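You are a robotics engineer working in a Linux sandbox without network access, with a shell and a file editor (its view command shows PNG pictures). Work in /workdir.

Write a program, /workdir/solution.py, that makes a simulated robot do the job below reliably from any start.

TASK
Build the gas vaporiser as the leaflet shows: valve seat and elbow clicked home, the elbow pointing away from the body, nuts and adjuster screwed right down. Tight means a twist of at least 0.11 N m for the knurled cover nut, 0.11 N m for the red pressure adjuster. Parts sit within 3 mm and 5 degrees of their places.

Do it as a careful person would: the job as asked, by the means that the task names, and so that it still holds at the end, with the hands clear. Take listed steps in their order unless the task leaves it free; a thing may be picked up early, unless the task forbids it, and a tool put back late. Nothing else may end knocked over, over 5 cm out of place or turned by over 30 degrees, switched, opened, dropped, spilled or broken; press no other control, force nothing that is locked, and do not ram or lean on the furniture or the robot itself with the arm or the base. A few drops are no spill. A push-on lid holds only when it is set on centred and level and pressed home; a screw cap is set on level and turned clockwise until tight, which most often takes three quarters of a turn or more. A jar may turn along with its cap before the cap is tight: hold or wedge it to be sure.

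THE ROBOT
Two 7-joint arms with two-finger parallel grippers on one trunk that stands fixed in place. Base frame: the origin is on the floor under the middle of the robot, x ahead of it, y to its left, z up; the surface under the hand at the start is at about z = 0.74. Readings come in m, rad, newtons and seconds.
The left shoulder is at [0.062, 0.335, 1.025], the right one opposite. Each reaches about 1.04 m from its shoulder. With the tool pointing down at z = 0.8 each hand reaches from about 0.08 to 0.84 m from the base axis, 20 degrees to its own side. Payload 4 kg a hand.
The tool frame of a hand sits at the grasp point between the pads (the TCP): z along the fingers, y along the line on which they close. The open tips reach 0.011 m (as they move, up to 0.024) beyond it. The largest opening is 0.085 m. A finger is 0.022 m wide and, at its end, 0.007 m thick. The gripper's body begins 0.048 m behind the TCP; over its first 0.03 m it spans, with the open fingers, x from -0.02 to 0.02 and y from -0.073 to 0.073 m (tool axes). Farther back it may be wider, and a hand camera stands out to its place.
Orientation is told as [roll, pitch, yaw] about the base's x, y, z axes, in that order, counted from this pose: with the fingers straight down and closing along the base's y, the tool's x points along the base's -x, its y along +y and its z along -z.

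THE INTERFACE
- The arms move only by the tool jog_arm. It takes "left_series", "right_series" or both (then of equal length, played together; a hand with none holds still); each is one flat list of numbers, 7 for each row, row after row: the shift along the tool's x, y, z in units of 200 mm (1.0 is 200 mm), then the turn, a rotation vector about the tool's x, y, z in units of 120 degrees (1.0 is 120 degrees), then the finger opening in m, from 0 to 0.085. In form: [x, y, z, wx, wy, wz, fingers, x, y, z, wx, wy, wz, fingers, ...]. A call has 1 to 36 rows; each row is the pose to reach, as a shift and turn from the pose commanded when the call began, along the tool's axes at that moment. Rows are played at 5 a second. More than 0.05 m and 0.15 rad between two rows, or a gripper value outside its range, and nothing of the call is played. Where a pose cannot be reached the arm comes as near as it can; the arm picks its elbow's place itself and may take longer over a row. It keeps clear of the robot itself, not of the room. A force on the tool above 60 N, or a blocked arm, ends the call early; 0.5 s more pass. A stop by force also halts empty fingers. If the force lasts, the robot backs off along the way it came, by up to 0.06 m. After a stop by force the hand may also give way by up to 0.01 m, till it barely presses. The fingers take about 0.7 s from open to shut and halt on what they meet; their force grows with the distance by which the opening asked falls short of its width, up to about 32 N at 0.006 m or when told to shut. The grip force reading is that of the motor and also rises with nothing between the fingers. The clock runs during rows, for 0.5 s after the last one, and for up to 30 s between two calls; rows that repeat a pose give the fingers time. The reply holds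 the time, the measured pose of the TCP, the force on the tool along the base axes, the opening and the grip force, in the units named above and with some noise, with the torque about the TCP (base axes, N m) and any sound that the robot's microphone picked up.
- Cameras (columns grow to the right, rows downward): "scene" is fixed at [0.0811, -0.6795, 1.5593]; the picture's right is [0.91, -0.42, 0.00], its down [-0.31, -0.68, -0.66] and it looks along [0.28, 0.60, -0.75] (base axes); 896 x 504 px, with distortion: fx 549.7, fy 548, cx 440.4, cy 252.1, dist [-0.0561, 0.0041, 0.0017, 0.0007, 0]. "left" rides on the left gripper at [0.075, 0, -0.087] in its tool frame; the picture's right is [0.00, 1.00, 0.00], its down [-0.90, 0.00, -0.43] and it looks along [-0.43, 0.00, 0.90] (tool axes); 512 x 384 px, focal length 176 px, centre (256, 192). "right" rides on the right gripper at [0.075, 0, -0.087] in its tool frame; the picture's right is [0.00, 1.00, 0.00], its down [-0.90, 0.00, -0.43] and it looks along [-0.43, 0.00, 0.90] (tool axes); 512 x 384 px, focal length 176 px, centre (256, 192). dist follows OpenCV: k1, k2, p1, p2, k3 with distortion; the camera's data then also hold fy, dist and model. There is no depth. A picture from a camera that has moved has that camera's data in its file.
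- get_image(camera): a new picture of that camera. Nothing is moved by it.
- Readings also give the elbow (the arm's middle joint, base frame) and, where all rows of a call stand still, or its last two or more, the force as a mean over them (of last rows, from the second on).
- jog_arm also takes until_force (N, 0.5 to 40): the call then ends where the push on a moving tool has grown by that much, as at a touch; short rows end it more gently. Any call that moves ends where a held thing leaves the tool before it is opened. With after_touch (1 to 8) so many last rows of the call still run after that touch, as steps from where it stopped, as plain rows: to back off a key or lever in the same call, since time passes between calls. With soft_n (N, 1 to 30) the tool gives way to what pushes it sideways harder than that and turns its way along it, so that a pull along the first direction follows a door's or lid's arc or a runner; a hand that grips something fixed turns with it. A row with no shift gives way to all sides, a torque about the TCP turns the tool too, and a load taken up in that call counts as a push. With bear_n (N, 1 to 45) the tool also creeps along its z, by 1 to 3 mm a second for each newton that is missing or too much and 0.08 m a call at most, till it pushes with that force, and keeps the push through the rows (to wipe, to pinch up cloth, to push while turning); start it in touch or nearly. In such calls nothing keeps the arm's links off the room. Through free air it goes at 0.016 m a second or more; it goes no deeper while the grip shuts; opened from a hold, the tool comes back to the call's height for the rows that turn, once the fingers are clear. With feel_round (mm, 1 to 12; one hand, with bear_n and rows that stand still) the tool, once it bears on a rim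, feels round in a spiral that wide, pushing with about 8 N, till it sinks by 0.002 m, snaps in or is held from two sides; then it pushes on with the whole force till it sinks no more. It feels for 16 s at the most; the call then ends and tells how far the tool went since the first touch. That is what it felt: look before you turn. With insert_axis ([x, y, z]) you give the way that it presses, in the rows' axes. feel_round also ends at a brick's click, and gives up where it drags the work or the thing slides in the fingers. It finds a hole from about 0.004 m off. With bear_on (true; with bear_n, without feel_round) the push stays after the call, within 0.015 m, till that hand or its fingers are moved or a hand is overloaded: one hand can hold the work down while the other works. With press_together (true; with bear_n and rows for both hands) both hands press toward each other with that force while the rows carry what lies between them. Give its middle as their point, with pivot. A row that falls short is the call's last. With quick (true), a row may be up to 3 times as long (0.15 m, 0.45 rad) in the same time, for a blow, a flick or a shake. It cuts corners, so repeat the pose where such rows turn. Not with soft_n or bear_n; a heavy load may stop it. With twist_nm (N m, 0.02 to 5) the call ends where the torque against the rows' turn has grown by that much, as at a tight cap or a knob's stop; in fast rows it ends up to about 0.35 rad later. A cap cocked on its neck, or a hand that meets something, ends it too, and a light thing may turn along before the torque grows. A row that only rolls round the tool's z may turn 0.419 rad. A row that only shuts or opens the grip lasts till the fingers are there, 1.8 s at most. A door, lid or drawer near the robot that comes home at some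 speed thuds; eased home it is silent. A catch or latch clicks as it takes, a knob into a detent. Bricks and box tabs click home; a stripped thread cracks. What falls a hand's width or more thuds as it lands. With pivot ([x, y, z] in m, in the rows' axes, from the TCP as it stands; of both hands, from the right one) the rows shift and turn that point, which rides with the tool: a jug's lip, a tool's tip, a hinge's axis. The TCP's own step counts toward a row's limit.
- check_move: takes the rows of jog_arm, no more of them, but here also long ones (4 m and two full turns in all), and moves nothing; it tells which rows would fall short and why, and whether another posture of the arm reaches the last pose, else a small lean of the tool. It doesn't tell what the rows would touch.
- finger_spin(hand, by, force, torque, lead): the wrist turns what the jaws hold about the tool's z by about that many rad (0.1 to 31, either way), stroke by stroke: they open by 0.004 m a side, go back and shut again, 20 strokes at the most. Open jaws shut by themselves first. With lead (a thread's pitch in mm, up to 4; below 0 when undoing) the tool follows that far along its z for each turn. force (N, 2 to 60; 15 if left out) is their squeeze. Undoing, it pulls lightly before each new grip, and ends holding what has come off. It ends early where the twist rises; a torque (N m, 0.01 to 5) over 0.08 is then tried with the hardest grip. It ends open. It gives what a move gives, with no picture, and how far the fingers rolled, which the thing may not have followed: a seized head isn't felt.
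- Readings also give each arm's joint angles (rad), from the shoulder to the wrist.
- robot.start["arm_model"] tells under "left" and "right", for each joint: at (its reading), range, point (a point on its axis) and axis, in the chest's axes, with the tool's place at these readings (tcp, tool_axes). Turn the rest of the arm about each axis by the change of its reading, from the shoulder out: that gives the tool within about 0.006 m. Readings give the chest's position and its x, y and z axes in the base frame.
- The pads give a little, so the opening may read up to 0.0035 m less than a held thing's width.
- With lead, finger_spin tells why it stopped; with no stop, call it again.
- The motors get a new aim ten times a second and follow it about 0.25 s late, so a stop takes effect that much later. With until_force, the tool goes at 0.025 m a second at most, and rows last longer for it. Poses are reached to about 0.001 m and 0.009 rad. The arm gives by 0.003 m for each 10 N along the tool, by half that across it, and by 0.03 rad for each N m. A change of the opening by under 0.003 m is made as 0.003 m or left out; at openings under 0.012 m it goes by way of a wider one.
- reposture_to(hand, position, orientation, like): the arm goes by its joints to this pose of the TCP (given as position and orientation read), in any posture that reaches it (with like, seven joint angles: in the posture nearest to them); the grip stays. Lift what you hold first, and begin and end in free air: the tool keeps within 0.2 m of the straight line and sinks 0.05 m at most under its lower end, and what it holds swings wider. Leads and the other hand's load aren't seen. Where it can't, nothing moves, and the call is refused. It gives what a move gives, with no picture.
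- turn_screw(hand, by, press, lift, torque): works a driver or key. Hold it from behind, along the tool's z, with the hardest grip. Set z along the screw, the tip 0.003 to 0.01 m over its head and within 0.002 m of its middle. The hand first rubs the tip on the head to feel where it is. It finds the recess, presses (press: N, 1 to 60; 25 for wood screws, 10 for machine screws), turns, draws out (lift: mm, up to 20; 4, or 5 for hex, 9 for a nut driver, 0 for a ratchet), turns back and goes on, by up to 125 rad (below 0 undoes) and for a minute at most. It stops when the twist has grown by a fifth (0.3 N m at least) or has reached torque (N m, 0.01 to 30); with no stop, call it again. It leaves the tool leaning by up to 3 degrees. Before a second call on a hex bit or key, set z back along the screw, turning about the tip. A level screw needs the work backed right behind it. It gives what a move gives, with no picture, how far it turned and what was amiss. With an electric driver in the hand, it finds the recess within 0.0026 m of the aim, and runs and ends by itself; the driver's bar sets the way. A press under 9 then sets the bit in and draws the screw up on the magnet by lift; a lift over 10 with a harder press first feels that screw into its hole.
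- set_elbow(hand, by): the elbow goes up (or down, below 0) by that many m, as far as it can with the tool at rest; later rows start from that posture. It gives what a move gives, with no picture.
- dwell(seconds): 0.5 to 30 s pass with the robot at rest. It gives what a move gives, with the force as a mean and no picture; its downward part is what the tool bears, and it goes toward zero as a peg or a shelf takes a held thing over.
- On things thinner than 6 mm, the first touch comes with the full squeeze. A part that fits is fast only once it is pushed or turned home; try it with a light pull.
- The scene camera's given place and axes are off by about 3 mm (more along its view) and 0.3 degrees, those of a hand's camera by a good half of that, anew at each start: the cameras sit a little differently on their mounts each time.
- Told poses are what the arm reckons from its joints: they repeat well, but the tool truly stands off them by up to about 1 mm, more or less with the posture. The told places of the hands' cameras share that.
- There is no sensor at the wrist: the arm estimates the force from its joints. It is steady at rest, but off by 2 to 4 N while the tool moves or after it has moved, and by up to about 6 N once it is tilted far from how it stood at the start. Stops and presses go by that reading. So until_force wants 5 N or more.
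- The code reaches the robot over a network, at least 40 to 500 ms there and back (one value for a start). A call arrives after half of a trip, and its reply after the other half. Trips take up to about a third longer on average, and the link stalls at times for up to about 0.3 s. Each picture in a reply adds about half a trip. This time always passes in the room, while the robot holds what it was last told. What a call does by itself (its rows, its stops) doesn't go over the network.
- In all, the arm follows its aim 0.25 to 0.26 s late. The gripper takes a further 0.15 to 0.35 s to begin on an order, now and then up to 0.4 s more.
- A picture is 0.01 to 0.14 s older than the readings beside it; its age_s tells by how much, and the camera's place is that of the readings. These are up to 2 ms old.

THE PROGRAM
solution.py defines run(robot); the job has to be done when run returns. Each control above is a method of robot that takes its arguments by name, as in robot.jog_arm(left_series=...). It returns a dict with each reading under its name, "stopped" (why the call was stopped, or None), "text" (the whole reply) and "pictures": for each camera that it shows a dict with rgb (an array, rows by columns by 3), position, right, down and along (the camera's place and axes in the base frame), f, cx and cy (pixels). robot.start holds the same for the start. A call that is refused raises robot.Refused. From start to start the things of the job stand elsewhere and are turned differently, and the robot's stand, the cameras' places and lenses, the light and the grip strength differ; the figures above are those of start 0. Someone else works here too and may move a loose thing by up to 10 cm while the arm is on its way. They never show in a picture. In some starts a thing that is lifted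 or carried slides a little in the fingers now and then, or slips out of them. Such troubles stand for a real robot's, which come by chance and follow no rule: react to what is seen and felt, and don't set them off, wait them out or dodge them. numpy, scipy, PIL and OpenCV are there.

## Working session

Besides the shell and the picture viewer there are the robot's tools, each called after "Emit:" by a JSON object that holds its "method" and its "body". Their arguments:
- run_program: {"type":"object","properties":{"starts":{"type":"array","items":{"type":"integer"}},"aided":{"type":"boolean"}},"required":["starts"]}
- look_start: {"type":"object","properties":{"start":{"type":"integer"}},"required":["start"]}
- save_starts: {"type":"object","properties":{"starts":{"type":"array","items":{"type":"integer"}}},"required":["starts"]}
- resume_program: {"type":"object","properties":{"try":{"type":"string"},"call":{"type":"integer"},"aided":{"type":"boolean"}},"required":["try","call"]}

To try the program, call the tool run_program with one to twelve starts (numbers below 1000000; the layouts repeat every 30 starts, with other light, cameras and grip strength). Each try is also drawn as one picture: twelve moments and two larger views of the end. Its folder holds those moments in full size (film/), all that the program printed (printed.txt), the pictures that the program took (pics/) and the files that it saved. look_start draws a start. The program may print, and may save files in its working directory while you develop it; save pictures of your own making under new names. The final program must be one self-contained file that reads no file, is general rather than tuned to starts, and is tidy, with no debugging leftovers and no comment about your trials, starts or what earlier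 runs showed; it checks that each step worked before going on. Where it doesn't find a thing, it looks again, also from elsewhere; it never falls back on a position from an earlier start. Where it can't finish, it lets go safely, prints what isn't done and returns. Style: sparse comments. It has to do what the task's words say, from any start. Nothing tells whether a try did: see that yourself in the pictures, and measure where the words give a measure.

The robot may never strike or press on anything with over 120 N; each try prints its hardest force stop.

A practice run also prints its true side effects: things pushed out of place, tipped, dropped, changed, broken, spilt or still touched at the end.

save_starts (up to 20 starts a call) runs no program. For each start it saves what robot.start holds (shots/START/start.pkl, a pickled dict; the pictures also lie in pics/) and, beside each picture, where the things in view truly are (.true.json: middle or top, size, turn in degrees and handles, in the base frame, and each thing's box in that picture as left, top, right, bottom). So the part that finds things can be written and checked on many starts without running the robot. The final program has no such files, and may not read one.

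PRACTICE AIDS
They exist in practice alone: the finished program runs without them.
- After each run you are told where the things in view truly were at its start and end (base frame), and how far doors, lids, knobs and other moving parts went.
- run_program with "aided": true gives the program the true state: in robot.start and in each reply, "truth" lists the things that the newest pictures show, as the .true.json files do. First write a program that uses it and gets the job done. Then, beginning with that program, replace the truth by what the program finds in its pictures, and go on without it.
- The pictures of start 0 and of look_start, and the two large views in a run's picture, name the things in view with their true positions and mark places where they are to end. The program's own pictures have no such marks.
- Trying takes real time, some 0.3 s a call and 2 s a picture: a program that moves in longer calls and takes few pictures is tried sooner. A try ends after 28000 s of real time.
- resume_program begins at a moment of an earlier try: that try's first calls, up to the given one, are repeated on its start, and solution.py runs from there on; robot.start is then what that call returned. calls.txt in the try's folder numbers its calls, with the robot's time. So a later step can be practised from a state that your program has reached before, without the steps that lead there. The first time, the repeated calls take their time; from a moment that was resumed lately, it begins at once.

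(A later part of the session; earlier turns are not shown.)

Emit:
{"method": "run_program", "body": {"starts": [177,178,179,180,181,182,183,184,185,186,187,188], "aided": true}}

```text
start 177: the program ran to its end; ended at 535 s after 229 calls; force stops 0; side effects: none; picture: runs/039_start177/film.png
truly, at the start (base frame, m): vaporiser body middle [0.552, -0.018, 0.768], turned -101.0 degrees; bronze filter thimble middle [0.624, 0.228, 0.751], turned -158.0 degrees; valve rocker middle [0.675, 0.332, 0.745], turned 26.0 degrees; orange bossed diaphragm middle [0.458, 0.178, 0.749], turned 96.0 degrees; blue main spring middle [0.382, 0.005, 0.755], turned -68.0 degrees; nylon spring seat middle [0.525, 0.293, 0.747], turned -65.0 degrees; black tower cover middle [0.646, -0.291, 0.764], turned 92.0 degrees; brass valve seat middle [0.556, 0.121, 0.748], turned 26.0 degrees; knurled cover nut middle [0.565, -0.198, 0.746], turned -49.0 degrees; knurled cover nut middle [0.523, -0.232, 0.746], turned 83.0 degrees; knurled cover nut middle [0.415, -0.225, 0.746], turned -141.0 degrees; knurled cover nut middle [0.481, -0.484, 0.746], turned -40.0 degrees; red pressure adjuster middle [0.671, -0.137, 0.751], turned 28.0 degrees; green outlet elbow middle [0.533, -0.336, 0.756], turned -54.0 degrees
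truly, at the end (base frame, m): vaporiser body middle [0.554, -0.015, 0.768], turned -100.0 degrees; bronze filter thimble middle [0.568, -0.027, 0.761], turned 136.0 degrees; valve rocker middle [0.545, -0.004, 0.773], turned -101.0 degrees; orange bossed diaphragm middle [0.458, 0.178, 0.749], turned 96.0 degrees; blue main spring middle [0.382, 0.005, 0.755], turned -68.0 degrees; nylon spring seat middle [0.525, 0.293, 0.747], turned -65.0 degrees; black tower cover middle [0.646, -0.291, 0.764], turned 92.0 degrees; brass valve seat middle [0.548, 0.017, 0.759], turned -34.0 degrees; knurled cover nut middle [0.565, -0.198, 0.746], turned -49.0 degrees; knurled cover nut middle [0.523, -0.232, 0.746], turned 83.0 degrees; knurled cover nut middle [0.415, -0.225, 0.746], turned -141.0 degrees; knurled cover nut middle [0.481, -0.484, 0.746], turned -40.0 degrees; red pressure adjuster middle [0.671, -0.137, 0.751], turned 28.0 degrees; green outlet elbow middle [0.533, -0.336, 0.756], turned -54.0 degrees

start 178: the program ran to its end; ended at 735 s after 196 calls; force stops 0; side effects: none; picture: runs/039_start178/film.png
truly, at the start (base frame, m): vaporiser body middle [0.533, 0.037, 0.768], turned -96.0 degrees; bronze filter thimble middle [0.549, 0.314, 0.751], turned -153.0 degrees; valve rocker middle [0.488, 0.25, 0.745], turned 172.0 degrees; orange bossed diaphragm middle [0.345, 0.146, 0.749], turned -150.0 degrees; blue main spring middle [0.579, 0.384, 0.755], turned -34.0 degrees; nylon spring seat middle [0.497, 0.202, 0.747], turned -5.0 degrees; black tower cover middle [0.581, -0.181, 0.764], turned 174.0 degrees; brass valve seat middle [0.539, 0.204, 0.748], turned -13.0 degrees; knurled cover nut middle [0.412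, -0.12, 0.746], turned -25.0 degrees; knurled cover nut middle [0.357, -0.129, 0.746], turned -81.0 degrees; knurled cover nut middle [0.447, -0.209, 0.746], turned 105.0 degrees; knurled cover nut middle [0.339, -0.305, 0.746], turned 5.0 degrees; red pressure adjuster middle [0.642, -0.011, 0.751], turned -87.0 degrees; green outlet elbow middle [0.427, -0.378, 0.751], turned -129.0 degrees; vaporiser leaflet middle [0.79, 0.0, 0.873], turned -86.0 degrees
truly, at the end (base frame, m): vaporiser body middle [0.519, 0.047, 0.768], turned -95.0 degrees; bronze filter thimble middle [0.549, 0.314, 0.751], turned -153.0 degrees; valve rocker middle [0.489, 0.041, 0.755], turned 126.0 degrees; orange bossed diaphragm middle [0.345, 0.146, 0.749], turned -150.0 degrees; blue main spring middle [0.579, 0.384, 0.755], turned -34.0 degrees; nylon spring seat middle [0.497, 0.202, 0.747], turned -5.0 degrees; black tower cover middle [0.581, -0.181, 0.764], turned 174.0 degrees; brass valve seat middle [0.539, 0.204, 0.748], turned -13.0 degrees; knurled cover nut middle [0.412, -0.12, 0.746], turned -25.0 degrees; knurled cover nut middle [0.357, -0.129, 0.746], turned -81.0 degrees; knurled cover nut middle [0.447, -0.209, 0.746], turned 105.0 degrees; knurled cover nut middle [0.339, -0.305, 0.746], turned 5.0 degrees; red pressure adjuster middle [0.642, -0.011, 0.751], turned -87.0 degrees; green outlet elbow middle [0.427, -0.378, 0.751], turned -129.0 degrees; length of timber middle [0.84, 0.52, 0.759], turned -86.0 degrees

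start 179: the program ran to its end; ended at 1370 s after 614 calls; force stops 0; side effects: none; picture: runs/039_start179/film.png
truly, at the start (base frame, m): vaporiser body middle [0.461, 0.038, 0.768], turned -88.0 degrees; bronze filter thimble middle [0.544, 0.415, 0.751], turned -154.0 degrees; valve rocker middle [0.462, 0.212, 0.745], turned -167.0 degrees; orange bossed diaphragm middle [0.297, 0.136, 0.749], turned -157.0 degrees; blue main spring middle [0.389, 0.357, 0.755], turned 83.0 degrees; nylon spring seat middle [0.32, 0.252, 0.747], turned 143.0 degrees; black tower cover middle [0.288, -0.112, 0.764], turned -84.0 degrees; brass valve seat middle [0.556, 0.21, 0.748], turned -15.0 degrees; knurled cover nut middle [0.354, 0.026, 0.746], turned -81.0 degrees; knurled cover nut middle [0.436, -0.199, 0.746], turned 112.0 degrees; knurled cover nut middle [0.318, -0.241, 0.746], turned 42.0 degrees; knurled cover nut middle [0.38, -0.335, 0.746], turned -60.0 degrees; red pressure adjuster middle [0.481, -0.144, 0.751], turned -41.0 degrees; green outlet elbow middle [0.541, -0.333, 0.751], turned -109.0 degrees; vaporiser leaflet middle [0.738, 0.068, 0.873], turned -90.0 degrees
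truly, at the end (base frame, m): vaporiser body middle [0.472, 0.043, 0.768], turned -81.0 degrees; bronze filter thimble middle [0.544, 0.415, 0.751], turned -154.0 degrees; valve rocker middle [0.443, 0.033, 0.755], turned -62.0 degrees; orange bossed diaphragm middle [0.297, 0.136, 0.749], turned -157.0 degrees; blue main spring middle [0.389, 0.357, 0.755], turned 83.0 degrees; nylon spring seat middle [0.32, 0.252, 0.747], turned 143.0 degrees; black tower cover middle [0.288, -0.112, 0.764], turned -84.0 degrees; brass valve seat middle [0.556, 0.21, 0.748], turned -15.0 degrees; knurled cover nut middle [0.361, 0.027, 0.746], turned -86.0 degrees; knurled cover nut middle [0.436, -0.199, 0.746], turned 112.0 degrees; knurled cover nut middle [0.318, -0.241, 0.746], turned 42.0 degrees; knurled cover nut middle [0.38, -0.335, 0.746], turned -60.0 degrees; red pressure adjuster middle [0.481, -0.144, 0.751], turned -41.0 degrees; green outlet elbow middle [0.541, -0.333, 0.751], turned -109.0 degrees; length of timber middle [0.79, 0.52, 0.759], turned -86.0 degrees

start 180: the program ran to its end; ended at 700 s after 335 calls; force stops 0; side effects: none; picture: runs/039_start180/film.png
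truly, at the start (base frame, m): vaporiser body middle [0.485, -0.033, 0.768], turned 178.0 degrees; bronze filter thimble middle [0.462, 0.238, 0.751], turned -157.0 degrees; valve rocker middle [0.517, 0.137, 0.745], turned 85.0 degrees; orange bossed diaphragm middle [0.327, 0.125, 0.749], turned -73.0 degrees; blue main spring middle [0.506, 0.263, 0.755], turned 131.0 degrees; nylon spring seat middle [0.34, 0.285, 0.747], turned -82.0 degrees; black tower cover middle [0.514, -0.27, 0.764], turned -84.0 degrees; brass valve seat middle [0.544, 0.191, 0.748], turned -170.0 degrees; knurled cover nut middle [0.258, -0.066, 0.746], turned 60.0 degrees; knurled cover nut middle [0.292, -0.252, 0.746], turned 112.0 degrees; knurled cover nut middle [0.377, -0.206, 0.746], turned -146.0 degrees; knurled cover nut middle [0.362, -0.435, 0.746], turned 117.0 degrees; red pressure adjuster middle [0.492, -0.163, 0.751], turned -43.0 degrees; green outlet elbow middle [0.5, -0.421, 0.751], turned -121.0 degrees; vaporiser leaflet middle [0.703, -0.13, 0.873], turned -89.0 degrees
truly, at the end (base frame, m): vaporiser body middle [0.485, -0.033, 0.768], turned 178.0 degrees; bronze filter thimble middle [0.475, -0.049, 0.761], turned -117.0 degrees; valve rocker middle [0.495, -0.022, 0.773], turned 178.0 degrees; orange bossed diaphragm middle [0.327, 0.125, 0.749], turned -73.0 degrees; blue main spring middle [0.506, 0.263, 0.755], turned 131.0 degrees; nylon spring seat middle [0.34, 0.285, 0.747], turned -82.0 degrees; black tower cover middle [0.514, -0.27, 0.764], turned -84.0 degrees; brass valve seat middle [0.516, -0.023, 0.759], turned -114.0 degrees; knurled cover nut middle [0.258, -0.066, 0.746], turned 60.0 degrees; knurled cover nut middle [0.292, -0.252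, 0.746], turned 112.0 degrees; knurled cover nut middle [0.377, -0.206, 0.746], turned -146.0 degrees; knurled cover nut middle [0.362, -0.435, 0.746], turned 117.0 degrees; red pressure adjuster middle [0.492, -0.163, 0.751], turned -43.0 degrees; green outlet elbow middle [0.5, -0.421, 0.751], turned -121.0 degrees; length of timber middle [0.79, 0.42, 0.759], turned -86.0 degrees; vaporiser leaflet middle [0.703, -0.13, 0.873], turned -89.0 degrees

start 181: the program ran to its end; ended at 1797 s after 828 calls; force stops 0; side effects: none; picture: runs/039_start181/film.png
truly, at the start (base frame, m): vaporiser body middle [0.448, -0.004, 0.768], turned -90.0 degrees; bronze filter thimble middle [0.272, -0.048, 0.751], turned 56.0 degrees; valve rocker middle [0.406, 0.218, 0.745], turned -125.0 degrees; orange bossed diaphragm middle [0.509, 0.211, 0.749], turned 81.0 degrees; blue main spring middle [0.41, 0.134, 0.755], turned -27.0 degrees; nylon spring seat middle [0.412, 0.324, 0.747], turned -174.0 degrees; black tower cover middle [0.484, -0.209, 0.764], turned -84.0 degrees; brass valve seat middle [0.584, 0.057, 0.748], turned 25.0 degrees; knurled cover nut middle [0.304, -0.182, 0.746], turned -67.0 degrees; knurled cover nut middle [0.388, -0.143, 0.746], turned -122.0 degrees; knurled cover nut middle [0.305, -0.245, 0.746], turned -7.0 degrees; knurled cover nut middle [0.402, -0.343, 0.746], turned 136.0 degrees; red pressure adjuster middle [0.573, -0.035, 0.751], turned 34.0 degrees; green outlet elbow middle [0.529, -0.372, 0.751], turned -166.0 degrees; vaporiser leaflet middle [0.727, 0.05, 0.873], turned -92.0 degrees
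truly, at the end (base frame, m): vaporiser body middle [0.448, -0.004, 0.768], turned -90.0 degrees; bronze filter thimble middle [0.272, -0.048, 0.751], turned 56.0 degrees; valve rocker middle [0.297, -0.172, 0.755], turned 133.0 degrees; orange bossed diaphragm middle [0.509, 0.211, 0.749], turned 81.0 degrees; blue main spring middle [0.41, 0.134, 0.755], turned -27.0 degrees; nylon spring seat middle [0.412, 0.324, 0.747], turned -174.0 degrees; black tower cover middle [0.439, -0.242, 0.764], turned -86.0 degrees; brass valve seat middle [0.584, 0.057, 0.748], turned 25.0 degrees; knurled cover nut middle [0.307, -0.18, 0.746], turned -66.0 degrees; knurled cover nut middle [0.388, -0.143, 0.746], turned -122.0 degrees; knurled cover nut middle [0.305, -0.245, 0.746], turned -7.0 degrees; knurled cover nut middle [0.402, -0.343, 0.746], turned 136.0 degrees; red pressure adjuster middle [0.573, -0.035, 0.751], turned 34.0 degrees; green outlet elbow middle [0.529, -0.372, 0.751], turned -166.0 degrees; length of timber middle [0.79, 0.47, 0.759], turned -86.0 degrees

start 182: the program ran to its end; ended at 734 s after 280 calls; force stops 0; side effects: none; picture: runs/039_start182/film.png
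truly, at the start (base frame, m): vaporiser body middle [0.488, 0.021, 0.768], turned -90.0 degrees; bronze filter thimble middle [0.515, 0.174, 0.751], turned -149.0 degrees; valve rocker middle [0.49, 0.414, 0.745], turned 108.0 degrees; orange bossed diaphragm middle [0.348, 0.19, 0.749], turned 98.0 degrees; blue main spring middle [0.497, 0.241, 0.755], turned -96.0 degrees; nylon spring seat middle [0.483, 0.341, 0.747], turned 161.0 degrees; black tower cover middle [0.65, -0.292, 0.764], turned 29.0 degrees; brass valve seat middle [0.586, 0.093, 0.748], turned -51.0 degrees; knurled cover nut middle [0.391, -0.078, 0.746], turned 85.0 degrees; knurled cover nut middle [0.333, -0.104, 0.746], turned 94.0 degrees; knurled cover nut middle [0.49, -0.152, 0.746], turned 113.0 degrees; knurled cover nut middle [0.405, -0.246, 0.746], turned 79.0 degrees; red pressure adjuster middle [0.59, -0.05, 0.751], turned 90.0 degrees; green outlet elbow middle [0.45, -0.306, 0.751], turned 155.0 degrees; vaporiser leaflet middle [0.721, 0.032, 0.873], turned -88.0 degrees
truly, at the end (base frame, m): vaporiser body middle [0.488, 0.021, 0.768], turned -90.0 degrees; bronze filter thimble middle [0.505, 0.011, 0.761], turned 82.0 degrees; valve rocker middle [0.477, 0.03, 0.773], turned -90.0 degrees; orange bossed diaphragm middle [0.348, 0.19, 0.749], turned 98.0 degrees; blue main spring middle [0.497, 0.241, 0.755], turned -96.0 degrees; nylon spring seat middle [0.483, 0.341, 0.747], turned 161.0 degrees; black tower cover middle [0.65, -0.292, 0.764], turned 29.0 degrees; knurled cover nut middle [0.391, -0.078, 0.746], turned 85.0 degrees; knurled cover nut middle [0.333, -0.104, 0.746], turned 94.0 degrees; knurled cover nut middle [0.49, -0.152, 0.746], turned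 113.0 degrees; knurled cover nut middle [0.405, -0.246, 0.746], turned 79.0 degrees; red pressure adjuster middle [0.59, -0.05, 0.751], turned 90.0 degrees; green outlet elbow middle [0.45, -0.306, 0.751], turned 155.0 degrees; length of timber middle [0.84, 0.52, 0.759], turned -86.0 degrees

start 183: the program ran to its end; ended at 814 s after 345 calls; force stops 0; side effects: none; picture: runs/039_start183/film.png
truly, at the start (base frame, m): vaporiser body middle [0.514, 0.04, 0.768], turned -92.0 degrees; bronze filter thimble middle [0.609, 0.237, 0.751], turned 152.0 degrees; valve rocker middle [0.659, 0.358, 0.745], turned 72.0 degrees; orange bossed diaphragm middle [0.342, 0.06, 0.749], turned -178.0 degrees; blue main spring middle [0.44, 0.311, 0.755], turned -2.0 degrees; nylon spring seat middle [0.355, 0.239, 0.747], turned -144.0 degrees; black tower cover middle [0.565, -0.167, 0.764], turned 140.0 degrees; brass valve seat middle [0.547, 0.228, 0.748], turned 89.0 degrees; knurled cover nut middle [0.447, -0.095, 0.746], turned 35.0 degrees; knurled cover nut middle [0.348, -0.141, 0.746], turned -16.0 degrees; knurled cover nut middle [0.291, -0.178, 0.746], turned 130.0 degrees; knurled cover nut middle [0.333, -0.266, 0.746], turned -84.0 degrees; red pressure adjuster middle [0.626, -0.007, 0.751], turned -5.0 degrees; green outlet elbow middle [0.468, -0.296, 0.751], turned -59.0 degrees; vaporiser leaflet middle [0.802, 0.061, 0.873], turned -84.0 degrees
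truly, at the end (base frame, m): vaporiser body middle [0.515, 0.044, 0.768], turned -93.0 degrees; bronze filter thimble middle [0.531, 0.033, 0.761], turned -13.0 degrees; valve rocker middle [0.504, 0.054, 0.773], turned -94.0 degrees; orange bossed diaphragm middle [0.342, 0.06, 0.749], turned -178.0 degrees; blue main spring middle [0.44, 0.311, 0.755], turned -2.0 degrees; nylon spring seat middle [0.355, 0.239, 0.747], turned -144.0 degrees; black tower cover middle [0.565, -0.167, 0.764], turned 140.0 degrees; knurled cover nut middle [0.447, -0.095, 0.746], turned 35.0 degrees; knurled cover nut middle [0.348, -0.141, 0.746], turned -16.0 degrees; knurled cover nut middle [0.291, -0.178, 0.746], turned 130.0 degrees; knurled cover nut middle [0.333, -0.266, 0.746], turned -84.0 degrees; red pressure adjuster middle [0.626, -0.007, 0.751], turned -5.0 degrees; green outlet elbow middle [0.468, -0.296, 0.751], turned -59.0 degrees; length of timber middle [0.84, 0.52, 0.759], turned -86.0 degrees

start 184: the program ran to its end; ended at 717 s after 220 calls; force stops 0; side effects: none; picture: runs/039_start184/film.png
truly, at the start (base frame, m): vaporiser body middle [0.519, 0.017, 0.768], turned -80.0 degrees; bronze filter thimble middle [0.333, 0.321, 0.751], turned 50.0 degrees; valve rocker middle [0.326, 0.218, 0.745], turned -39.0 degrees; orange bossed diaphragm middle [0.616, 0.333, 0.749], turned -86.0 degrees; blue main spring middle [0.336, -0.066, 0.755], turned 20.0 degrees; nylon spring seat middle [0.417, 0.251, 0.747], turned -12.0 degrees; black tower cover middle [0.52, -0.238, 0.764], turned -91.0 degrees; brass valve seat middle [0.536, 0.168, 0.748], turned -143.0 degrees; knurled cover nut middle [0.399, -0.065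, 0.746], turned 55.0 degrees; knurled cover nut middle [0.332, -0.218, 0.746], turned 88.0 degrees; knurled cover nut middle [0.371, -0.142, 0.746], turned 106.0 degrees; knurled cover nut middle [0.419, -0.253, 0.746], turned -82.0 degrees; red pressure adjuster middle [0.64, -0.128, 0.751], turned 144.0 degrees; green outlet elbow middle [0.62, -0.307, 0.751], turned -66.0 degrees; vaporiser leaflet middle [0.801, -0.041, 0.873], turned -89.0 degrees
truly, at the end (base frame, m): vaporiser body middle [0.364, 0.001, 0.775], turned -61.0 degrees; bronze filter thimble middle [0.333, 0.321, 0.751], turned 50.0 degrees; valve rocker middle [0.373, 0.005, 0.768], turned -50.0 degrees; orange bossed diaphragm middle [0.616, 0.333, 0.749], turned -86.0 degrees; blue main spring middle [0.335, -0.071, 0.755], turned 22.0 degrees; nylon spring seat middle [0.417, 0.251, 0.747], turned -12.0 degrees; black tower cover middle [0.52, -0.238, 0.764], turned -91.0 degrees; brass valve seat middle [0.536, 0.168, 0.748], turned -143.0 degrees; knurled cover nut middle [0.4, -0.066, 0.747], turned 55.0 degrees; knurled cover nut middle [0.332, -0.218, 0.746], turned 88.0 degrees; knurled cover nut middle [0.371, -0.142, 0.746], turned 106.0 degrees; knurled cover nut middle [0.419, -0.253, 0.746], turned -82.0 degrees; red pressure adjuster middle [0.64, -0.128, 0.751], turned 144.0 degrees; green outlet elbow middle [0.62, -0.307, 0.751], turned -66.0 degrees; length of timber middle [0.84, 0.47, 0.759], turned -86.0 degrees

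start 185: the program ran to its end; ended at 654 s after 376 calls; force stops 0; side effects: none; picture: runs/039_start185/film.png
truly, at the start (base frame, m): vaporiser body middle [0.422, -0.019, 0.768], turned -84.0 degrees; bronze filter thimble middle [0.302, 0.428, 0.751], turned 145.0 degrees; valve rocker middle [0.491, 0.15, 0.745], turned -30.0 degrees; orange bossed diaphragm middle [0.333, 0.18, 0.749], turned -141.0 degrees; blue main spring middle [0.501, 0.243, 0.755], turned 158.0 degrees; nylon spring seat middle [0.542, 0.3, 0.747], turned 160.0 degrees; black tower cover middle [0.536, -0.209, 0.764], turned -78.0 degrees; brass valve seat middle [0.561, 0.155, 0.748], turned 90.0 degrees; knurled cover nut middle [0.289, -0.098, 0.746], turned -157.0 degrees; knurled cover nut middle [0.267, -0.184, 0.746], turned -115.0 degrees; knurled cover nut middle [0.335, -0.184, 0.746], turned -13.0 degrees; knurled cover nut middle [0.308, -0.249, 0.746], turned -67.0 degrees; red pressure adjuster middle [0.534, 0.031, 0.751], turned -118.0 degrees; green outlet elbow middle [0.418, -0.257, 0.751], turned 90.0 degrees; vaporiser leaflet middle [0.74, -0.047, 0.873], turned -96.0 degrees
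truly, at the end (base frame, m): vaporiser body middle [0.422, -0.019, 0.768], turned -84.0 degrees; bronze filter thimble middle [0.302, 0.428, 0.751], turned 145.0 degrees; valve rocker middle [0.41, -0.01, 0.77], turned -84.0 degrees; orange bossed diaphragm middle [0.333, 0.18, 0.749], turned -141.0 degrees; blue main spring middle [0.501, 0.243, 0.755], turned 158.0 degrees; nylon spring seat middle [0.542, 0.3, 0.747], turned 160.0 degrees; black tower cover middle [0.536, -0.209, 0.764], turned -78.0 degrees; brass valve seat middle [0.561, 0.155, 0.748], turned 90.0 degrees; knurled cover nut middle [0.289, -0.098, 0.746], turned -157.0 degrees; knurled cover nut middle [0.267, -0.184, 0.746], turned -115.0 degrees; knurled cover nut middle [0.335, -0.184, 0.746], turned -13.0 degrees; knurled cover nut middle [0.308, -0.249, 0.746], turned -67.0 degrees; red pressure adjuster middle [0.525, 0.03, 0.751], turned -114.0 degrees; green outlet elbow middle [0.418, -0.257, 0.751], turned 90.0 degrees; length of timber middle [0.79, 0.47, 0.759], turned -86.0 degrees

start 186: the program ran to its end; ended at 415 s after 204 calls; force stops 0; side effects: none; picture: runs/039_start186/film.png
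truly, at the start (base frame, m): vaporiser body middle [0.557, 0.157, 0.768], turned -84.0 degrees; bronze filter thimble middle [0.47, 0.549, 0.751], turned -140.0 degrees; valve rocker middle [0.495, 0.312, 0.745], turned -152.0 degrees; orange bossed diaphragm middle [0.355, 0.079, 0.749], turned 45.0 degrees; blue main spring middle [0.526, 0.385, 0.755], turned -80.0 degrees; nylon spring seat middle [0.354, 0.337, 0.747], turned 77.0 degrees; black tower cover middle [0.676, -0.169, 0.764], turned -82.0 degrees; brass valve seat middle [0.562, 0.305, 0.748], turned 54.0 degrees; knurled cover nut middle [0.572, -0.021, 0.746], turned -138.0 degrees; knurled cover nut middle [0.568, -0.094, 0.746], turned 16.0 degrees; knurled cover nut middle [0.477, -0.132, 0.746], turned -156.0 degrees; knurled cover nut middle [0.54, -0.212, 0.746], turned -48.0 degrees; red pressure adjuster middle [0.502, 0.048, 0.751], turned 97.0 degrees; green outlet elbow middle [0.599, -0.304, 0.751], turned 144.0 degrees; vaporiser leaflet middle [0.791, 0.153, 0.873], turned -97.0 degrees
truly, at the end (base frame, m): vaporiser body middle [0.557, 0.157, 0.768], turned -84.0 degrees; bronze filter thimble middle [0.47, 0.549, 0.751], turned -140.0 degrees; valve rocker middle [0.545, 0.166, 0.77], turned -84.0 degrees; orange bossed diaphragm middle [0.355, 0.079, 0.749], turned 45.0 degrees; blue main spring middle [0.526, 0.385, 0.755], turned -80.0 degrees; nylon spring seat middle [0.354, 0.337, 0.747], turned 77.0 degrees; black tower cover middle [0.676, -0.169, 0.764], turned -82.0 degrees; knurled cover nut middle [0.58, -0.017, 0.746], turned -130.0 degrees; knurled cover nut middle [0.568, -0.094, 0.746], turned 16.0 degrees; knurled cover nut middle [0.477, -0.132, 0.746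], turned -156.0 degrees; knurled cover nut middle [0.54, -0.212, 0.746], turned -48.0 degrees; red pressure adjuster middle [0.502, 0.048, 0.751], turned 97.0 degrees; green outlet elbow middle [0.599, -0.304, 0.751], turned 144.0 degrees

start 187: the program ran to its end; ended at 868 s after 288 calls; force stops 0; side effects: none; picture: runs/039_start187/film.png
truly, at the start (base frame, m): vaporiser body middle [0.473, 0.101, 0.768], turned -91.0 degrees; bronze filter thimble middle [0.47, 0.371, 0.751], turned -45.0 degrees; valve rocker middle [0.408, 0.53, 0.745], turned -141.0 degrees; orange bossed diaphragm middle [0.27, 0.083, 0.749], turned -96.0 degrees; blue main spring middle [0.562, 0.269, 0.755], turned -31.0 degrees; nylon spring seat middle [0.359, 0.265, 0.747], turned -28.0 degrees; black tower cover middle [0.521, -0.107, 0.764], turned 25.0 degrees; brass valve seat middle [0.503, 0.28, 0.748], turned 49.0 degrees; knurled cover nut middle [0.367, 0.002, 0.746], turned -37.0 degrees; knurled cover nut middle [0.334, -0.121, 0.746], turned 71.0 degrees; knurled cover nut middle [0.403, -0.199, 0.746], turned -32.0 degrees; knurled cover nut middle [0.485, -0.228, 0.746], turned -138.0 degrees; red pressure adjuster middle [0.561, 0.0, 0.751], turned 80.0 degrees; green outlet elbow middle [0.468, -0.327, 0.751], turned 4.0 degrees; vaporiser leaflet middle [0.737, -0.003, 0.873], turned -90.0 degrees
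truly, at the end (base frame, m): vaporiser body middle [0.478, 0.105, 0.768], turned -86.0 degrees; bronze filter thimble middle [0.47, 0.371, 0.751], turned -45.0 degrees; valve rocker middle [0.45, 0.093, 0.755], turned -37.0 degrees; orange bossed diaphragm middle [0.27, 0.083, 0.749], turned -96.0 degrees; blue main spring middle [0.562, 0.269, 0.755], turned -31.0 degrees; nylon spring seat middle [0.352, 0.268, 0.747], turned -46.0 degrees; black tower cover middle [0.521, -0.107, 0.764], turned 25.0 degrees; brass valve seat middle [0.503, 0.28, 0.748], turned 49.0 degrees; knurled cover nut middle [0.367, 0.002, 0.746], turned -37.0 degrees; knurled cover nut middle [0.334, -0.121, 0.746], turned 71.0 degrees; knurled cover nut middle [0.403, -0.199, 0.746], turned -32.0 degrees; knurled cover nut middle [0.485, -0.228, 0.746], turned -138.0 degrees; red pressure adjuster middle [0.561, 0.0, 0.751], turned 80.0 degrees; green outlet elbow middle [0.468, -0.327, 0.751], turned 4.0 degrees; length of timber middle [0.79, 0.57, 0.759], turned -86.0 degrees

start 188: the program ran to its end; ended at 438 s after 271 calls; force stops 0; side effects: none; picture: runs/039_start188/film.png
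truly, at the start (base frame, m): vaporiser body middle [0.567, -0.004, 0.768], turned -90.0 degrees; bronze filter thimble middle [0.554, 0.163, 0.751], turned 73.0 degrees; valve rocker middle [0.415, 0.33, 0.745], turned 68.0 degrees; orange bossed diaphragm middle [0.414, 0.166, 0.749], turned -111.0 degrees; blue main spring middle [0.654, 0.307, 0.755], turned 150.0 degrees; nylon spring seat middle [0.598, 0.202, 0.747], turned -67.0 degrees; black tower cover middle [0.602, -0.208, 0.764], turned -95.0 degrees; brass valve seat middle [0.663, 0.171, 0.748], turned -86.0 degrees; knurled cover nut middle [0.448, -0.097, 0.746], turned -99.0 degrees; knurled cover nut middle [0.372, -0.073, 0.746], turned 97.0 degrees; knurled cover nut middle [0.376, -0.221, 0.746], turned 74.0 degrees; knurled cover nut middle [0.495, -0.265, 0.746], turned -26.0 degrees; red pressure adjuster middle [0.647, 0.018, 0.751], turned 118.0 degrees; green outlet elbow middle [0.606, -0.372, 0.751], turned 0.0 degrees; vaporiser leaflet middle [0.815, 0.013, 0.873], turned -92.0 degrees
truly, at the end (base frame, m): vaporiser body middle [0.567, -0.004, 0.768], turned -90.0 degrees; bronze filter thimble middle [0.554, 0.163, 0.751], turned 73.0 degrees; valve rocker middle [0.446, -0.12, 0.745], turned -37.0 degrees; orange bossed diaphragm middle [0.414, 0.166, 0.749], turned -111.0 degrees; blue main spring middle [0.654, 0.307, 0.755], turned 150.0 degrees; nylon spring seat middle [0.598, 0.202, 0.747], turned -67.0 degrees; black tower cover middle [0.602, -0.208, 0.764], turned -95.0 degrees; brass valve seat middle [0.663, 0.171, 0.748], turned -86.0 degrees; knurled cover nut middle [0.448, -0.097, 0.746], turned -99.0 degrees; knurled cover nut middle [0.372, -0.073,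 0.746], turned 97.0 degrees; knurled cover nut middle [0.376, -0.221, 0.746], turned 74.0 degrees; knurled cover nut middle [0.495, -0.265, 0.746], turned -26.0 degrees; red pressure adjuster middle [0.647, 0.018, 0.751], turned 118.0 degrees; green outlet elbow middle [0.606, -0.372, 0.751], turned 0.0 degrees; vaporiser leaflet middle [0.815, 0.013, 0.873], turned -92.0 degrees
```

```bash
cd /workdir && for r in runs/039*; do echo "== $r"; grep -c 'NOTE forced' $r/log.txt; grep -E 'Trying again|Not done|not done|Traceback|Error' $r/log.txt $r/printed.txt -h | sed -E 's/^[ 0-9.]*//' | grep -v forced | sort | uniq -c | sort -rn | head -6 | cut -c1-150; done
```

```text
== runs/039_start177
1
      3 Trying again: there was no room round the valve seat
      1 Not done: diaphragm, spring, spring seat, cover, nut, nut, nut, nut, adjuster, elbow (stop)
== runs/039_start178
1
     11 Trying again: a finger came down on something
      1 Trying again: there was no room round the rocker
      1 Not done: rocker (a finger came down on something)
== runs/039_start179
4
      6 Trying again: a finger came down on something
      5 Trying again: the right arm does not reach its pose
      3 Trying again: there was no room round the rocker
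      1 Trying again: the fingers missed the rocker
      1 Not done: rocker (stop)
== runs/039_start180
2
      2 Trying again: there was no room round the valve seat
      1 Trying again: the fingers missed the valve seat
      1 Not done: diaphragm, spring, spring seat, cover, nut, nut, nut, nut, adjuster, elbow (stop)
== runs/039_start181
1
      3 Trying again: the rocker could not be taken
      1 Not done: rocker (stop)
== runs/039_start182
2
      2 Trying again: there was no room round the valve seat
      1 Not done: diaphragm, spring, spring seat, cover, nut, nut, nut, nut, adjuster, elbow (stop)
== runs/039_start183
2
      2 Trying again: there was no room round the valve seat
      1 Not done: diaphragm, spring, spring seat, cover, nut, nut, nut, nut, adjuster, elbow (stop)
== runs/039_start184
1
     10 Trying again: a finger came down on something
      2 Trying again: there was no room round the rocker
      1 Not done: rocker (a finger came down on something)
== runs/039_start185
7
      5 Trying again: a finger came down on something
== runs/039_start186
6
      2 Trying again: a finger came down on something
      1 Trying again: the rocker slipped out of the fingers
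== runs/039_start187
3
      9 Trying again: a finger came down on something
      3 Trying again: there was no room round the rocker
      1 Not done: rocker (a finger came down on something)
== runs/039_start188
3
      8 Trying again: the right arm does not reach its pose
      4 Trying again: the right arm does not get clear
      1 Not done: rocker (the right arm does not reach its pose)
```

```bash
cd /workdir && sed -i 's/038\*/039*/' /tmp/ev.py && python /tmp/ev.py | cut -c1-260; cat /tmp/newf.out | tail -20 | cut -c1-160
```

```text
177 
   DROP [seat [-26,20,17] r33 t90 v23] Trying again: there was no roo Trying again: there was no roo [seat [-31,20,17] r36 t86 v31] Trying again: there was no roo OK
178 
   DROP [cker [8,-21,15] r23 t0 v18] Trying again: there was no roo [cker [13,-16,15] r21 t0 v22] blk blk blk blk blk blk blk blk blk blk blk
179 
   DROP 
   DROP 
   DROP 
   DROP [cker [5,-22,15] r23 t0 v64] Trying again: there was no roo [cker [3,-13,15] r14 t0 v71] [cker [5,-18,15] r19 t0 v74] blk Trying again: there was no roo blk [cker [8,-19,15] r20 t0 v92] Trying again: there was no roo blk
180 
   DROP [lter [-14,-3,25] r14 t82 v18] OK 
   DROP [seat [33,20,18] r38 t180 v33] Trying again: there was no roo OK OK
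181 
   DROP
182 
   DROP [lter [28,-4,21] r29 t0 v18] OK 
   DROP [seat [34,17,18] r37 t0 v31] Trying again: there was no roo [seat [36,6,17] r36 t90 v35] OK OK
183 
   DROP [seat [21,-6,20] r22 t150 v29] OK 
   DROP [seat [33,8,17] r34 t90 v43] Trying again: there was no roo OK OK
184 
   DROP [cker [-3,21,23] r21 t144 v18] Trying again: there was no roo [cker [-7,23,19] r24 t168 v22] blk blk blk blk blk Trying again: there was no roo OK
185 
   DROP 
   DROP 
   DROP 
   DROP 
   DROP 
   DROP 
   DROP [cker [13,-14,43] r19 t4 v55] OK
186 
   DROP 
   DROP 
   DROP 
   DROP 
   DROP 
   DROP
187 
   DROP 
   DROP 
   DROP [cker [20,-9,30] r22 t105 v42] Trying again: there was no roo [cker [18,-12,15] r22 t178 v46] Trying again: there was no roo [cker [15,-17,15] r23 t178 v50] blk blk blk blk x blk blk blk x blk blk
188 
   DROP 
   DROP 
   DROP
ok 31 of 33
036 141 24 lter BAD s0.71 e51.9 tilt 173/0 13s
036 141 29 lter BAD s0.72 e52.3 tilt 3/0 15s
```

```bash
cd /workdir && tail -32 runs/039_start188/log.txt | cut -c1-170; echo; echo =====181; sed -n '/forced drop/,$p' runs/039_start181/log.txt | cut -c1-150 | head -50
```

```text
  NOTE unwind
  set_down
== 243.6 rocker
  inspect right rocker upright [ 0.475 -0.141] s0.47 v28 err(-0.5 -1.1) tilt178
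  turn_up
  set_down
Trying again: the right arm does not reach its pose
Trying again: the right arm does not get clear
  set_down
Trying again: the right arm does not reach its pose
  NOTE unwind
  set_down
== 318.3 rocker
  inspect right rocker upright [ 0.474 -0.143] s0.46 v30 err(-0.7 -1.4) tilt178
  turn_up
  set_down
Trying again: the right arm does not reach its pose
Trying again: the right arm does not get clear
  set_down
Trying again: the right arm does not reach its pose
  NOTE unwind
  set_down
== 394.2 rocker
  inspect right rocker upright [ 0.475 -0.141] s0.45 v32 err(-0.7 -0.0) tilt178
  turn_up
  set_down
Trying again: the right arm does not reach its pose
Not done: rocker (the right arm does not reach its pose)
  set_down
the right arm does not reach its pose
the right arm does not get clear
END 437.9 done 0 real 375

=====181
NOTE forced drop at (65.9 24.4 120.4)
  NOTE fell_in False
Trying again: forced
== 106.0 rocker
  inspect right rocker upright [ 0.444 -0.138] s0.50 v18 err(-1.5 -0.1) tilt178
  turn_up
  relocate
  set_down
  inspect right rocker upright [ 0.55  -0.101] s0.46 v20 err(-0.2 0.7) tilt178
  turn_up
  relocate
  set_down
  inspect right rocker upright [ 0.351 -0.123] s0.48 v22 err(-1.2 1.9) tilt178
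  turn_up
  relocate
  set_down
  inspect right rocker upright [ 0.325 -0.1  ] s0.49 v24 err(-1.3 1.4) tilt178
  turn_up
  relocate
  set_down
  inspect right None v26 for rocker upright [ 0.3   -0.175] s0.35 v25 err(-0.6 1.0) tilt180
    body v27 d(0.1 0.2 -0.3) 0.1 s0.79
  NOTE stray rocker v27 s0.78 at(175.7 -135.9 17.1) tilt4 truth(176.1 -135.2 16.0) tilt180
  NOTE retrieve
  set_down
  inspect right rocker upright [ 0.339 -0.114] s0.50 v31 err(0.1 0.3) tilt178
  turn_up
  relocate
  set_down
    body v55 d(1.2 -1.0 0.1) -1.1 s0.76
  NOTE stray rocker v55 s0.78 at(168.6 -133.4 14.6) tilt27 truth(169.7 -133.1 14.0) tilt154
  NOTE retrieve
  set_down
  inspect right rocker upright [ 0.339 -0.114] s0.50 v59 err(-0.9 1.3) tilt178
  turn_up
  relocate
  set_down
  inspect right None v62 for rocker upright [ 0.299 -0.179] s0.49 v61 err(-1.6 -1.8) tilt180
    body v63 d(-1.3 1.4 -0.3) 1.2 s0.80
  NOTE stray rocker v63 s0.79 at(176.3 -135.8 17.3) tilt3 truth(177.3 -135.4 16.0) tilt180
  NOTE retrieve
  set_down
  inspect right rocker upright [ 0.339 -0.114] s0.48 v67 err(-0.2 0.7) tilt178
  turn_up
  relocate
  set_down
Trying again: the rocker could not be taken
== 621.7 rocker
  inspect right None v70 for rocker upright [ 0.294 -0.172] s0.42 v69 err(-3.0 0.5) tilt155
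    body v71 d(-0.0 -0.4 -0.1) -0.4 s0.78
```

```bash
cd /workdir && sed -n 43,135p src/f_job.py; sed -n 436,515p src/f_job.py
```

```text
class Hands:
    """Both arms over the bench."""

    def __init__(self, robot):
        self.robot, self.reading = robot, robot.start
        self.arms = [Arm(self, 'left'), Arm(self, 'right')]
        self.bench = Bench()
        self.active, self.last_seen, self.clicks = None, np.array([0.5, 0.0, TABLE]), 0
        self.tried, self.dragged, self.awkward = [], [], []  # grips, drags and places that have not served
        self.made_room, self.misses = 0, 0

    def use(self, arm):
        if self.active not in (None, arm):
            self.park(self.active)
        self.active = arm

    def park(self, arm):
        """Takes an arm out of the way, and back into its usual posture if it has left that."""
        if not arm.contorted:
            try:
                return self.travel(arm, arm.parking)
            except Setback:
                pass
        high = at_height(arm.aim.p, TABLE + 0.27)
        for p in (high, np.minimum(high, (0.45, 1, 2))):
            arm.move(Pose(p, arm.aim.R))
            arm.resync()
        if arm.tool.p[2] < TABLE + 0.17:
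            raise Setback(f'the {arm.name} arm does not get clear')
        try:
            return arm.repose(arm.parking)
        except Setback:
            self.unwind(arm)
            return arm.repose(arm.parking)

    def unwind(self, arm):
        """Goes into the usual posture by small steps of the joints, on the way that has most room."""
        def room(way):
            centres, radii = arm.spheres([arm.pose_at(q) for q in way])
            x, y, z = centres.reshape(-1, 3).T
            return min(self.bench.clearance(centres, radii), x.min() - 0.15, WALL - y.max(), z.min() - TABLE - 0.1)

        way = max((np.linspace(arm.read('joint angles'), (turn, lift, 0, bend, 0, 0.95, 0), 7)[1:]
                   for turn, lift, bend in product((-0.3, 0.1, 0.5), (0, 0.3), (1.4, 1.7))), key=room)
        for q in way if room(way) > 0.02 else ():
            arm.repose(arm.pose_at(q), q)

    def cost(self, arm, pose, opening=None, ignore=None, body=True):
        """How awkward a pose is; infinite if it is out of reach or touches something."""
        if not arm.reaches(pose) or arm.stretch(pose.shifted(at_height((0, 0), TABLE + 0.1 - pose.p[2]))) > 0.728:
            return np.inf
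        gap = self.bench.clearance(*arm.spheres([pose], opening), ignore, body)
        if gap < 0.002:
            return np.inf
        return (max(0, 1 - gap / 0.025) * 3 + (arm.winding(pose) / rad(150)) ** 4 + max(0, arm.crossing(pose) - 0.8) * 5
                + ((arm.stretch(pose) - 0.48) / 0.24) ** 2 + 0.05 * abs(arm.winding(pose) - arm.winding(arm.aim)))

    def travel(self, arm, goal, opening=None, descend=True):
        """Rises as far as needed to pass over everything, goes across and, if asked to, down to the goal."""
        for z in TABLE + np.arange(0.085, 0.33, 0.008):
            ends = [Pose(at_height(pose.p, max(z, pose.p[2])), pose.R) for pose in (arm.aim, goal)]
            path = ends[:1] + arm.steps(*ends, 0.015)
            gap = self.bench.clearance(*arm.spheres(path, max(arm.opening, opening or 0)))
            if gap > 0.012 and min(map(arm.stretch, path)) > 0.258:
                break
        if ends[0].p[2] > arm.aim.p[2] + 0.002:
            arm.go(ends[0], step=0.025)
        arm.go(*ends[1:], *[goal] * descend, opening=opening)

    def look_down(self, arm, point, height, yaw=None, opening=None):
        """A picture from straight above a point, or from as near to that as can be."""
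        self.use(arm)
        if arm.contorted and not arm.hold and arm.aim.R[2, 2] < -0.99:
            self.park(arm)
        yaw = yaw_of(arm.aim.R) if yaw is None else yaw
        inward = -flat(arm.bearing(point))
        options = []
        for turn in rad(np.arange(-180, 180, 15)):
            R = down(yaw + turn)
            for back, up in product((0, 0.03, -0.04, 0.07, -0.08, 0.12), (0, 0.02, 0.04, 0.08)):
                pose = Pose(at_height(point, TABLE + height + up) + back * inward - R @ CAMERA_AT, R)
                options.append((0.4 * abs(turn) + 25 * up + 40 * abs(back), pose))
        for _, pose in sorted(options, key=lambda option: option[0]):
            if arm.reaches(pose) and self.bench.clearance(*arm.spheres([pose], opening)) > 0.0125:
                self.travel(arm, pose, opening)
                return arm.look()
        raise Setback('there is no place from which to look')

    def nearest_arm(self, p):
        return min(self.arms, key=lambda arm: abs(norm(p[:2] - arm.shoulder[:2]) - 0.4) - 0.05 * (arm is self.active)
                   + max(0, -arm.side * arm.bearing(p) - 0.95))

    def overview(self, p):
        arm.hold, self.tried = Hold(thing, start, arm.width), []
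        self.put_aside(arm)

    def relocate(self, arm, thing, trouble):
        """Moves a part to a free spot, turned as needed, where it gives little trouble, or else the least."""
        kind, (centre, width, yaws) = thing.kind, pinch(thing)
        tips = kind.tips if kind.rim else 0.003
        across = np.cross(flat(arm.bearing(centre)), EZ)
        options = []
        for lean, yaw in product(rad([0, 7, -7, 14, -14]), yaws):
            grasp = Pose(centre, rot(lean * across) @ down(yaw)) @ Pose((0, 0, 0.005 - tip_reach(width)))
            grasp = grasp.shifted((TABLE + tips - lowest_tip(grasp, width)) * EZ)
            askew = abs(lean * grasp.R[:, 1] @ np.cross(across, EZ))
            options.append((self.cost(arm, grasp, width + 0.016, thing) + 8 * abs(lean) + 20 * askew, grasp))
        cost, grasp = min(options, key=lambda option: option[0])
        least, best = np.inf, None
        for p, turn in product(self.free_spots(thing) if cost < np.inf else (), rad([0, 45, -45, 90, -90, 135, -135, 180])):
            carry = Pose(p - thing.p) @ pivoted(thing.p, rz(turn))
            if self.cost(arm, carry @ grasp, width + 0.016, thing) < 4:
                least, best = min((least, best), (trouble(thing.carried(carry)), carry), key=lambda pair: pair[0])
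            if least < 2:
                break
        if best is None:
            return self.retrieve(thing)
        self.use(arm)
        return self.set_down(arm, best @ self.take(arm, thing, grasp).taken)

    def tilts(self, arm, thing):
        """Ways to take a fallen part with a leaning hand and turn it over: (cost, grasp, end)."""
        centre, width, yaws = pinch(thing)
        if thing.kind is ROCKER:  # stood on its end a little past upright, it falls over the right way
            tops, angle, depth, leans = [-thing.pose.R[:, 0]], rad(112), thing.kind.radius, [(rad(60), -1)]
        elif thing.posture == 'lying':
            tops, angle, depth = [flat(heading(thing.pose.R[:, 2]))], np.arccos(thing.pose.R[2, 2]), 0
            leans = [(angle / 3, 1), (angle * 2 / 3, -1)]
        else:
            tops, angle, depth = [flat(yaw) for yaw in yaws[::2]], np.pi / 2, thing.kind.width / 2
            leans = [(rad(30), 1), (rad(60), -1)]
        ways = []
        for top in tops:
            over = pivoted(centre, rot(np.cross(top, EZ) * angle))
            over = over.shifted((TABLE + depth - (over @ thing.pose.p)[2]) * EZ)
            for lean, side in leans:
                z = -np.cos(lean) * EZ - np.sin(lean) * top
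                x = side * (np.cos(lean) * top - np.sin(lean) * EZ)
                grasp = Pose(centre + (0.006 - tip_reach(width)) * z, np.c_[x, np.cross(z, x), z])
                grasp = grasp.shifted(max(0, TABLE + 0.0012 - lowest_tip(grasp, width)) * EZ)
                grasp = grasp.shifted(max(0, TABLE + 0.0005 - lowest_tip(over @ grasp, width)) * top)
                first = self.cost(arm, grasp, width + 0.016, thing.original)
                for turn in rad(np.arange(-180, 180, 30)) if first < np.inf else ():
                    end = pivoted(centre, rz(turn)) @ over @ grasp
                    cost = first + self.cost(arm, end, width + 0.016, thing.original) + 0.3 * abs(turn)
                    path = arm.steps(grasp.shifted(0.05 * EZ), end.shifted(0.05 * EZ), turn=0.25) if cost < np.inf else []
                    if path and all(0.285 < arm.stretch(pose) < 0.715 and arm.keeps_off_wall(pose) for pose in path) \
                            and self.bench.clearance(*arm.spheres(path, width), thing.original) > 0.01:
                        ways.append((cost, grasp, end))
        return sorted(ways, key=lambda way: way[0])

    def arm_to_turn(self, thing):
        """The arm that can best turn a fallen part where it lies, or else the nearest."""
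        costs = {arm: way[0] for arm in self.arms for way in self.tilts(arm, thing)[:1]}
        return min(costs, key=costs.get) if costs else self.nearest_arm(thing.p)

    def turn_up(self, arm, thing):
        """Stands a lying part up, or lays an upside-down one on its side; if need be, moves it first."""
        def trouble(there):
            if any(norm(there.pose.p - old.p) + 0.05 * norm(there.pose.R - old.R) < 0.03 for old in self.awkward):
                return np.inf
            return min((way[0] for either in self.arms for way in self.tilts(either, there)), default=np.inf)

        self.use(arm)
        for _, grasp, end in self.tilts(arm, thing)[:6]:
            if arm.can_follow([grasp.shifted(0.06 * EZ), grasp, end.shifted(0.05 * EZ), end]):
                self.take(arm, thing, grasp)
                return self.set_down(arm, end)
        self.awkward.append(thing.pose)
        return self.relocate(arm, thing, trouble)


# ---------------------------------------------------------------- the build
```

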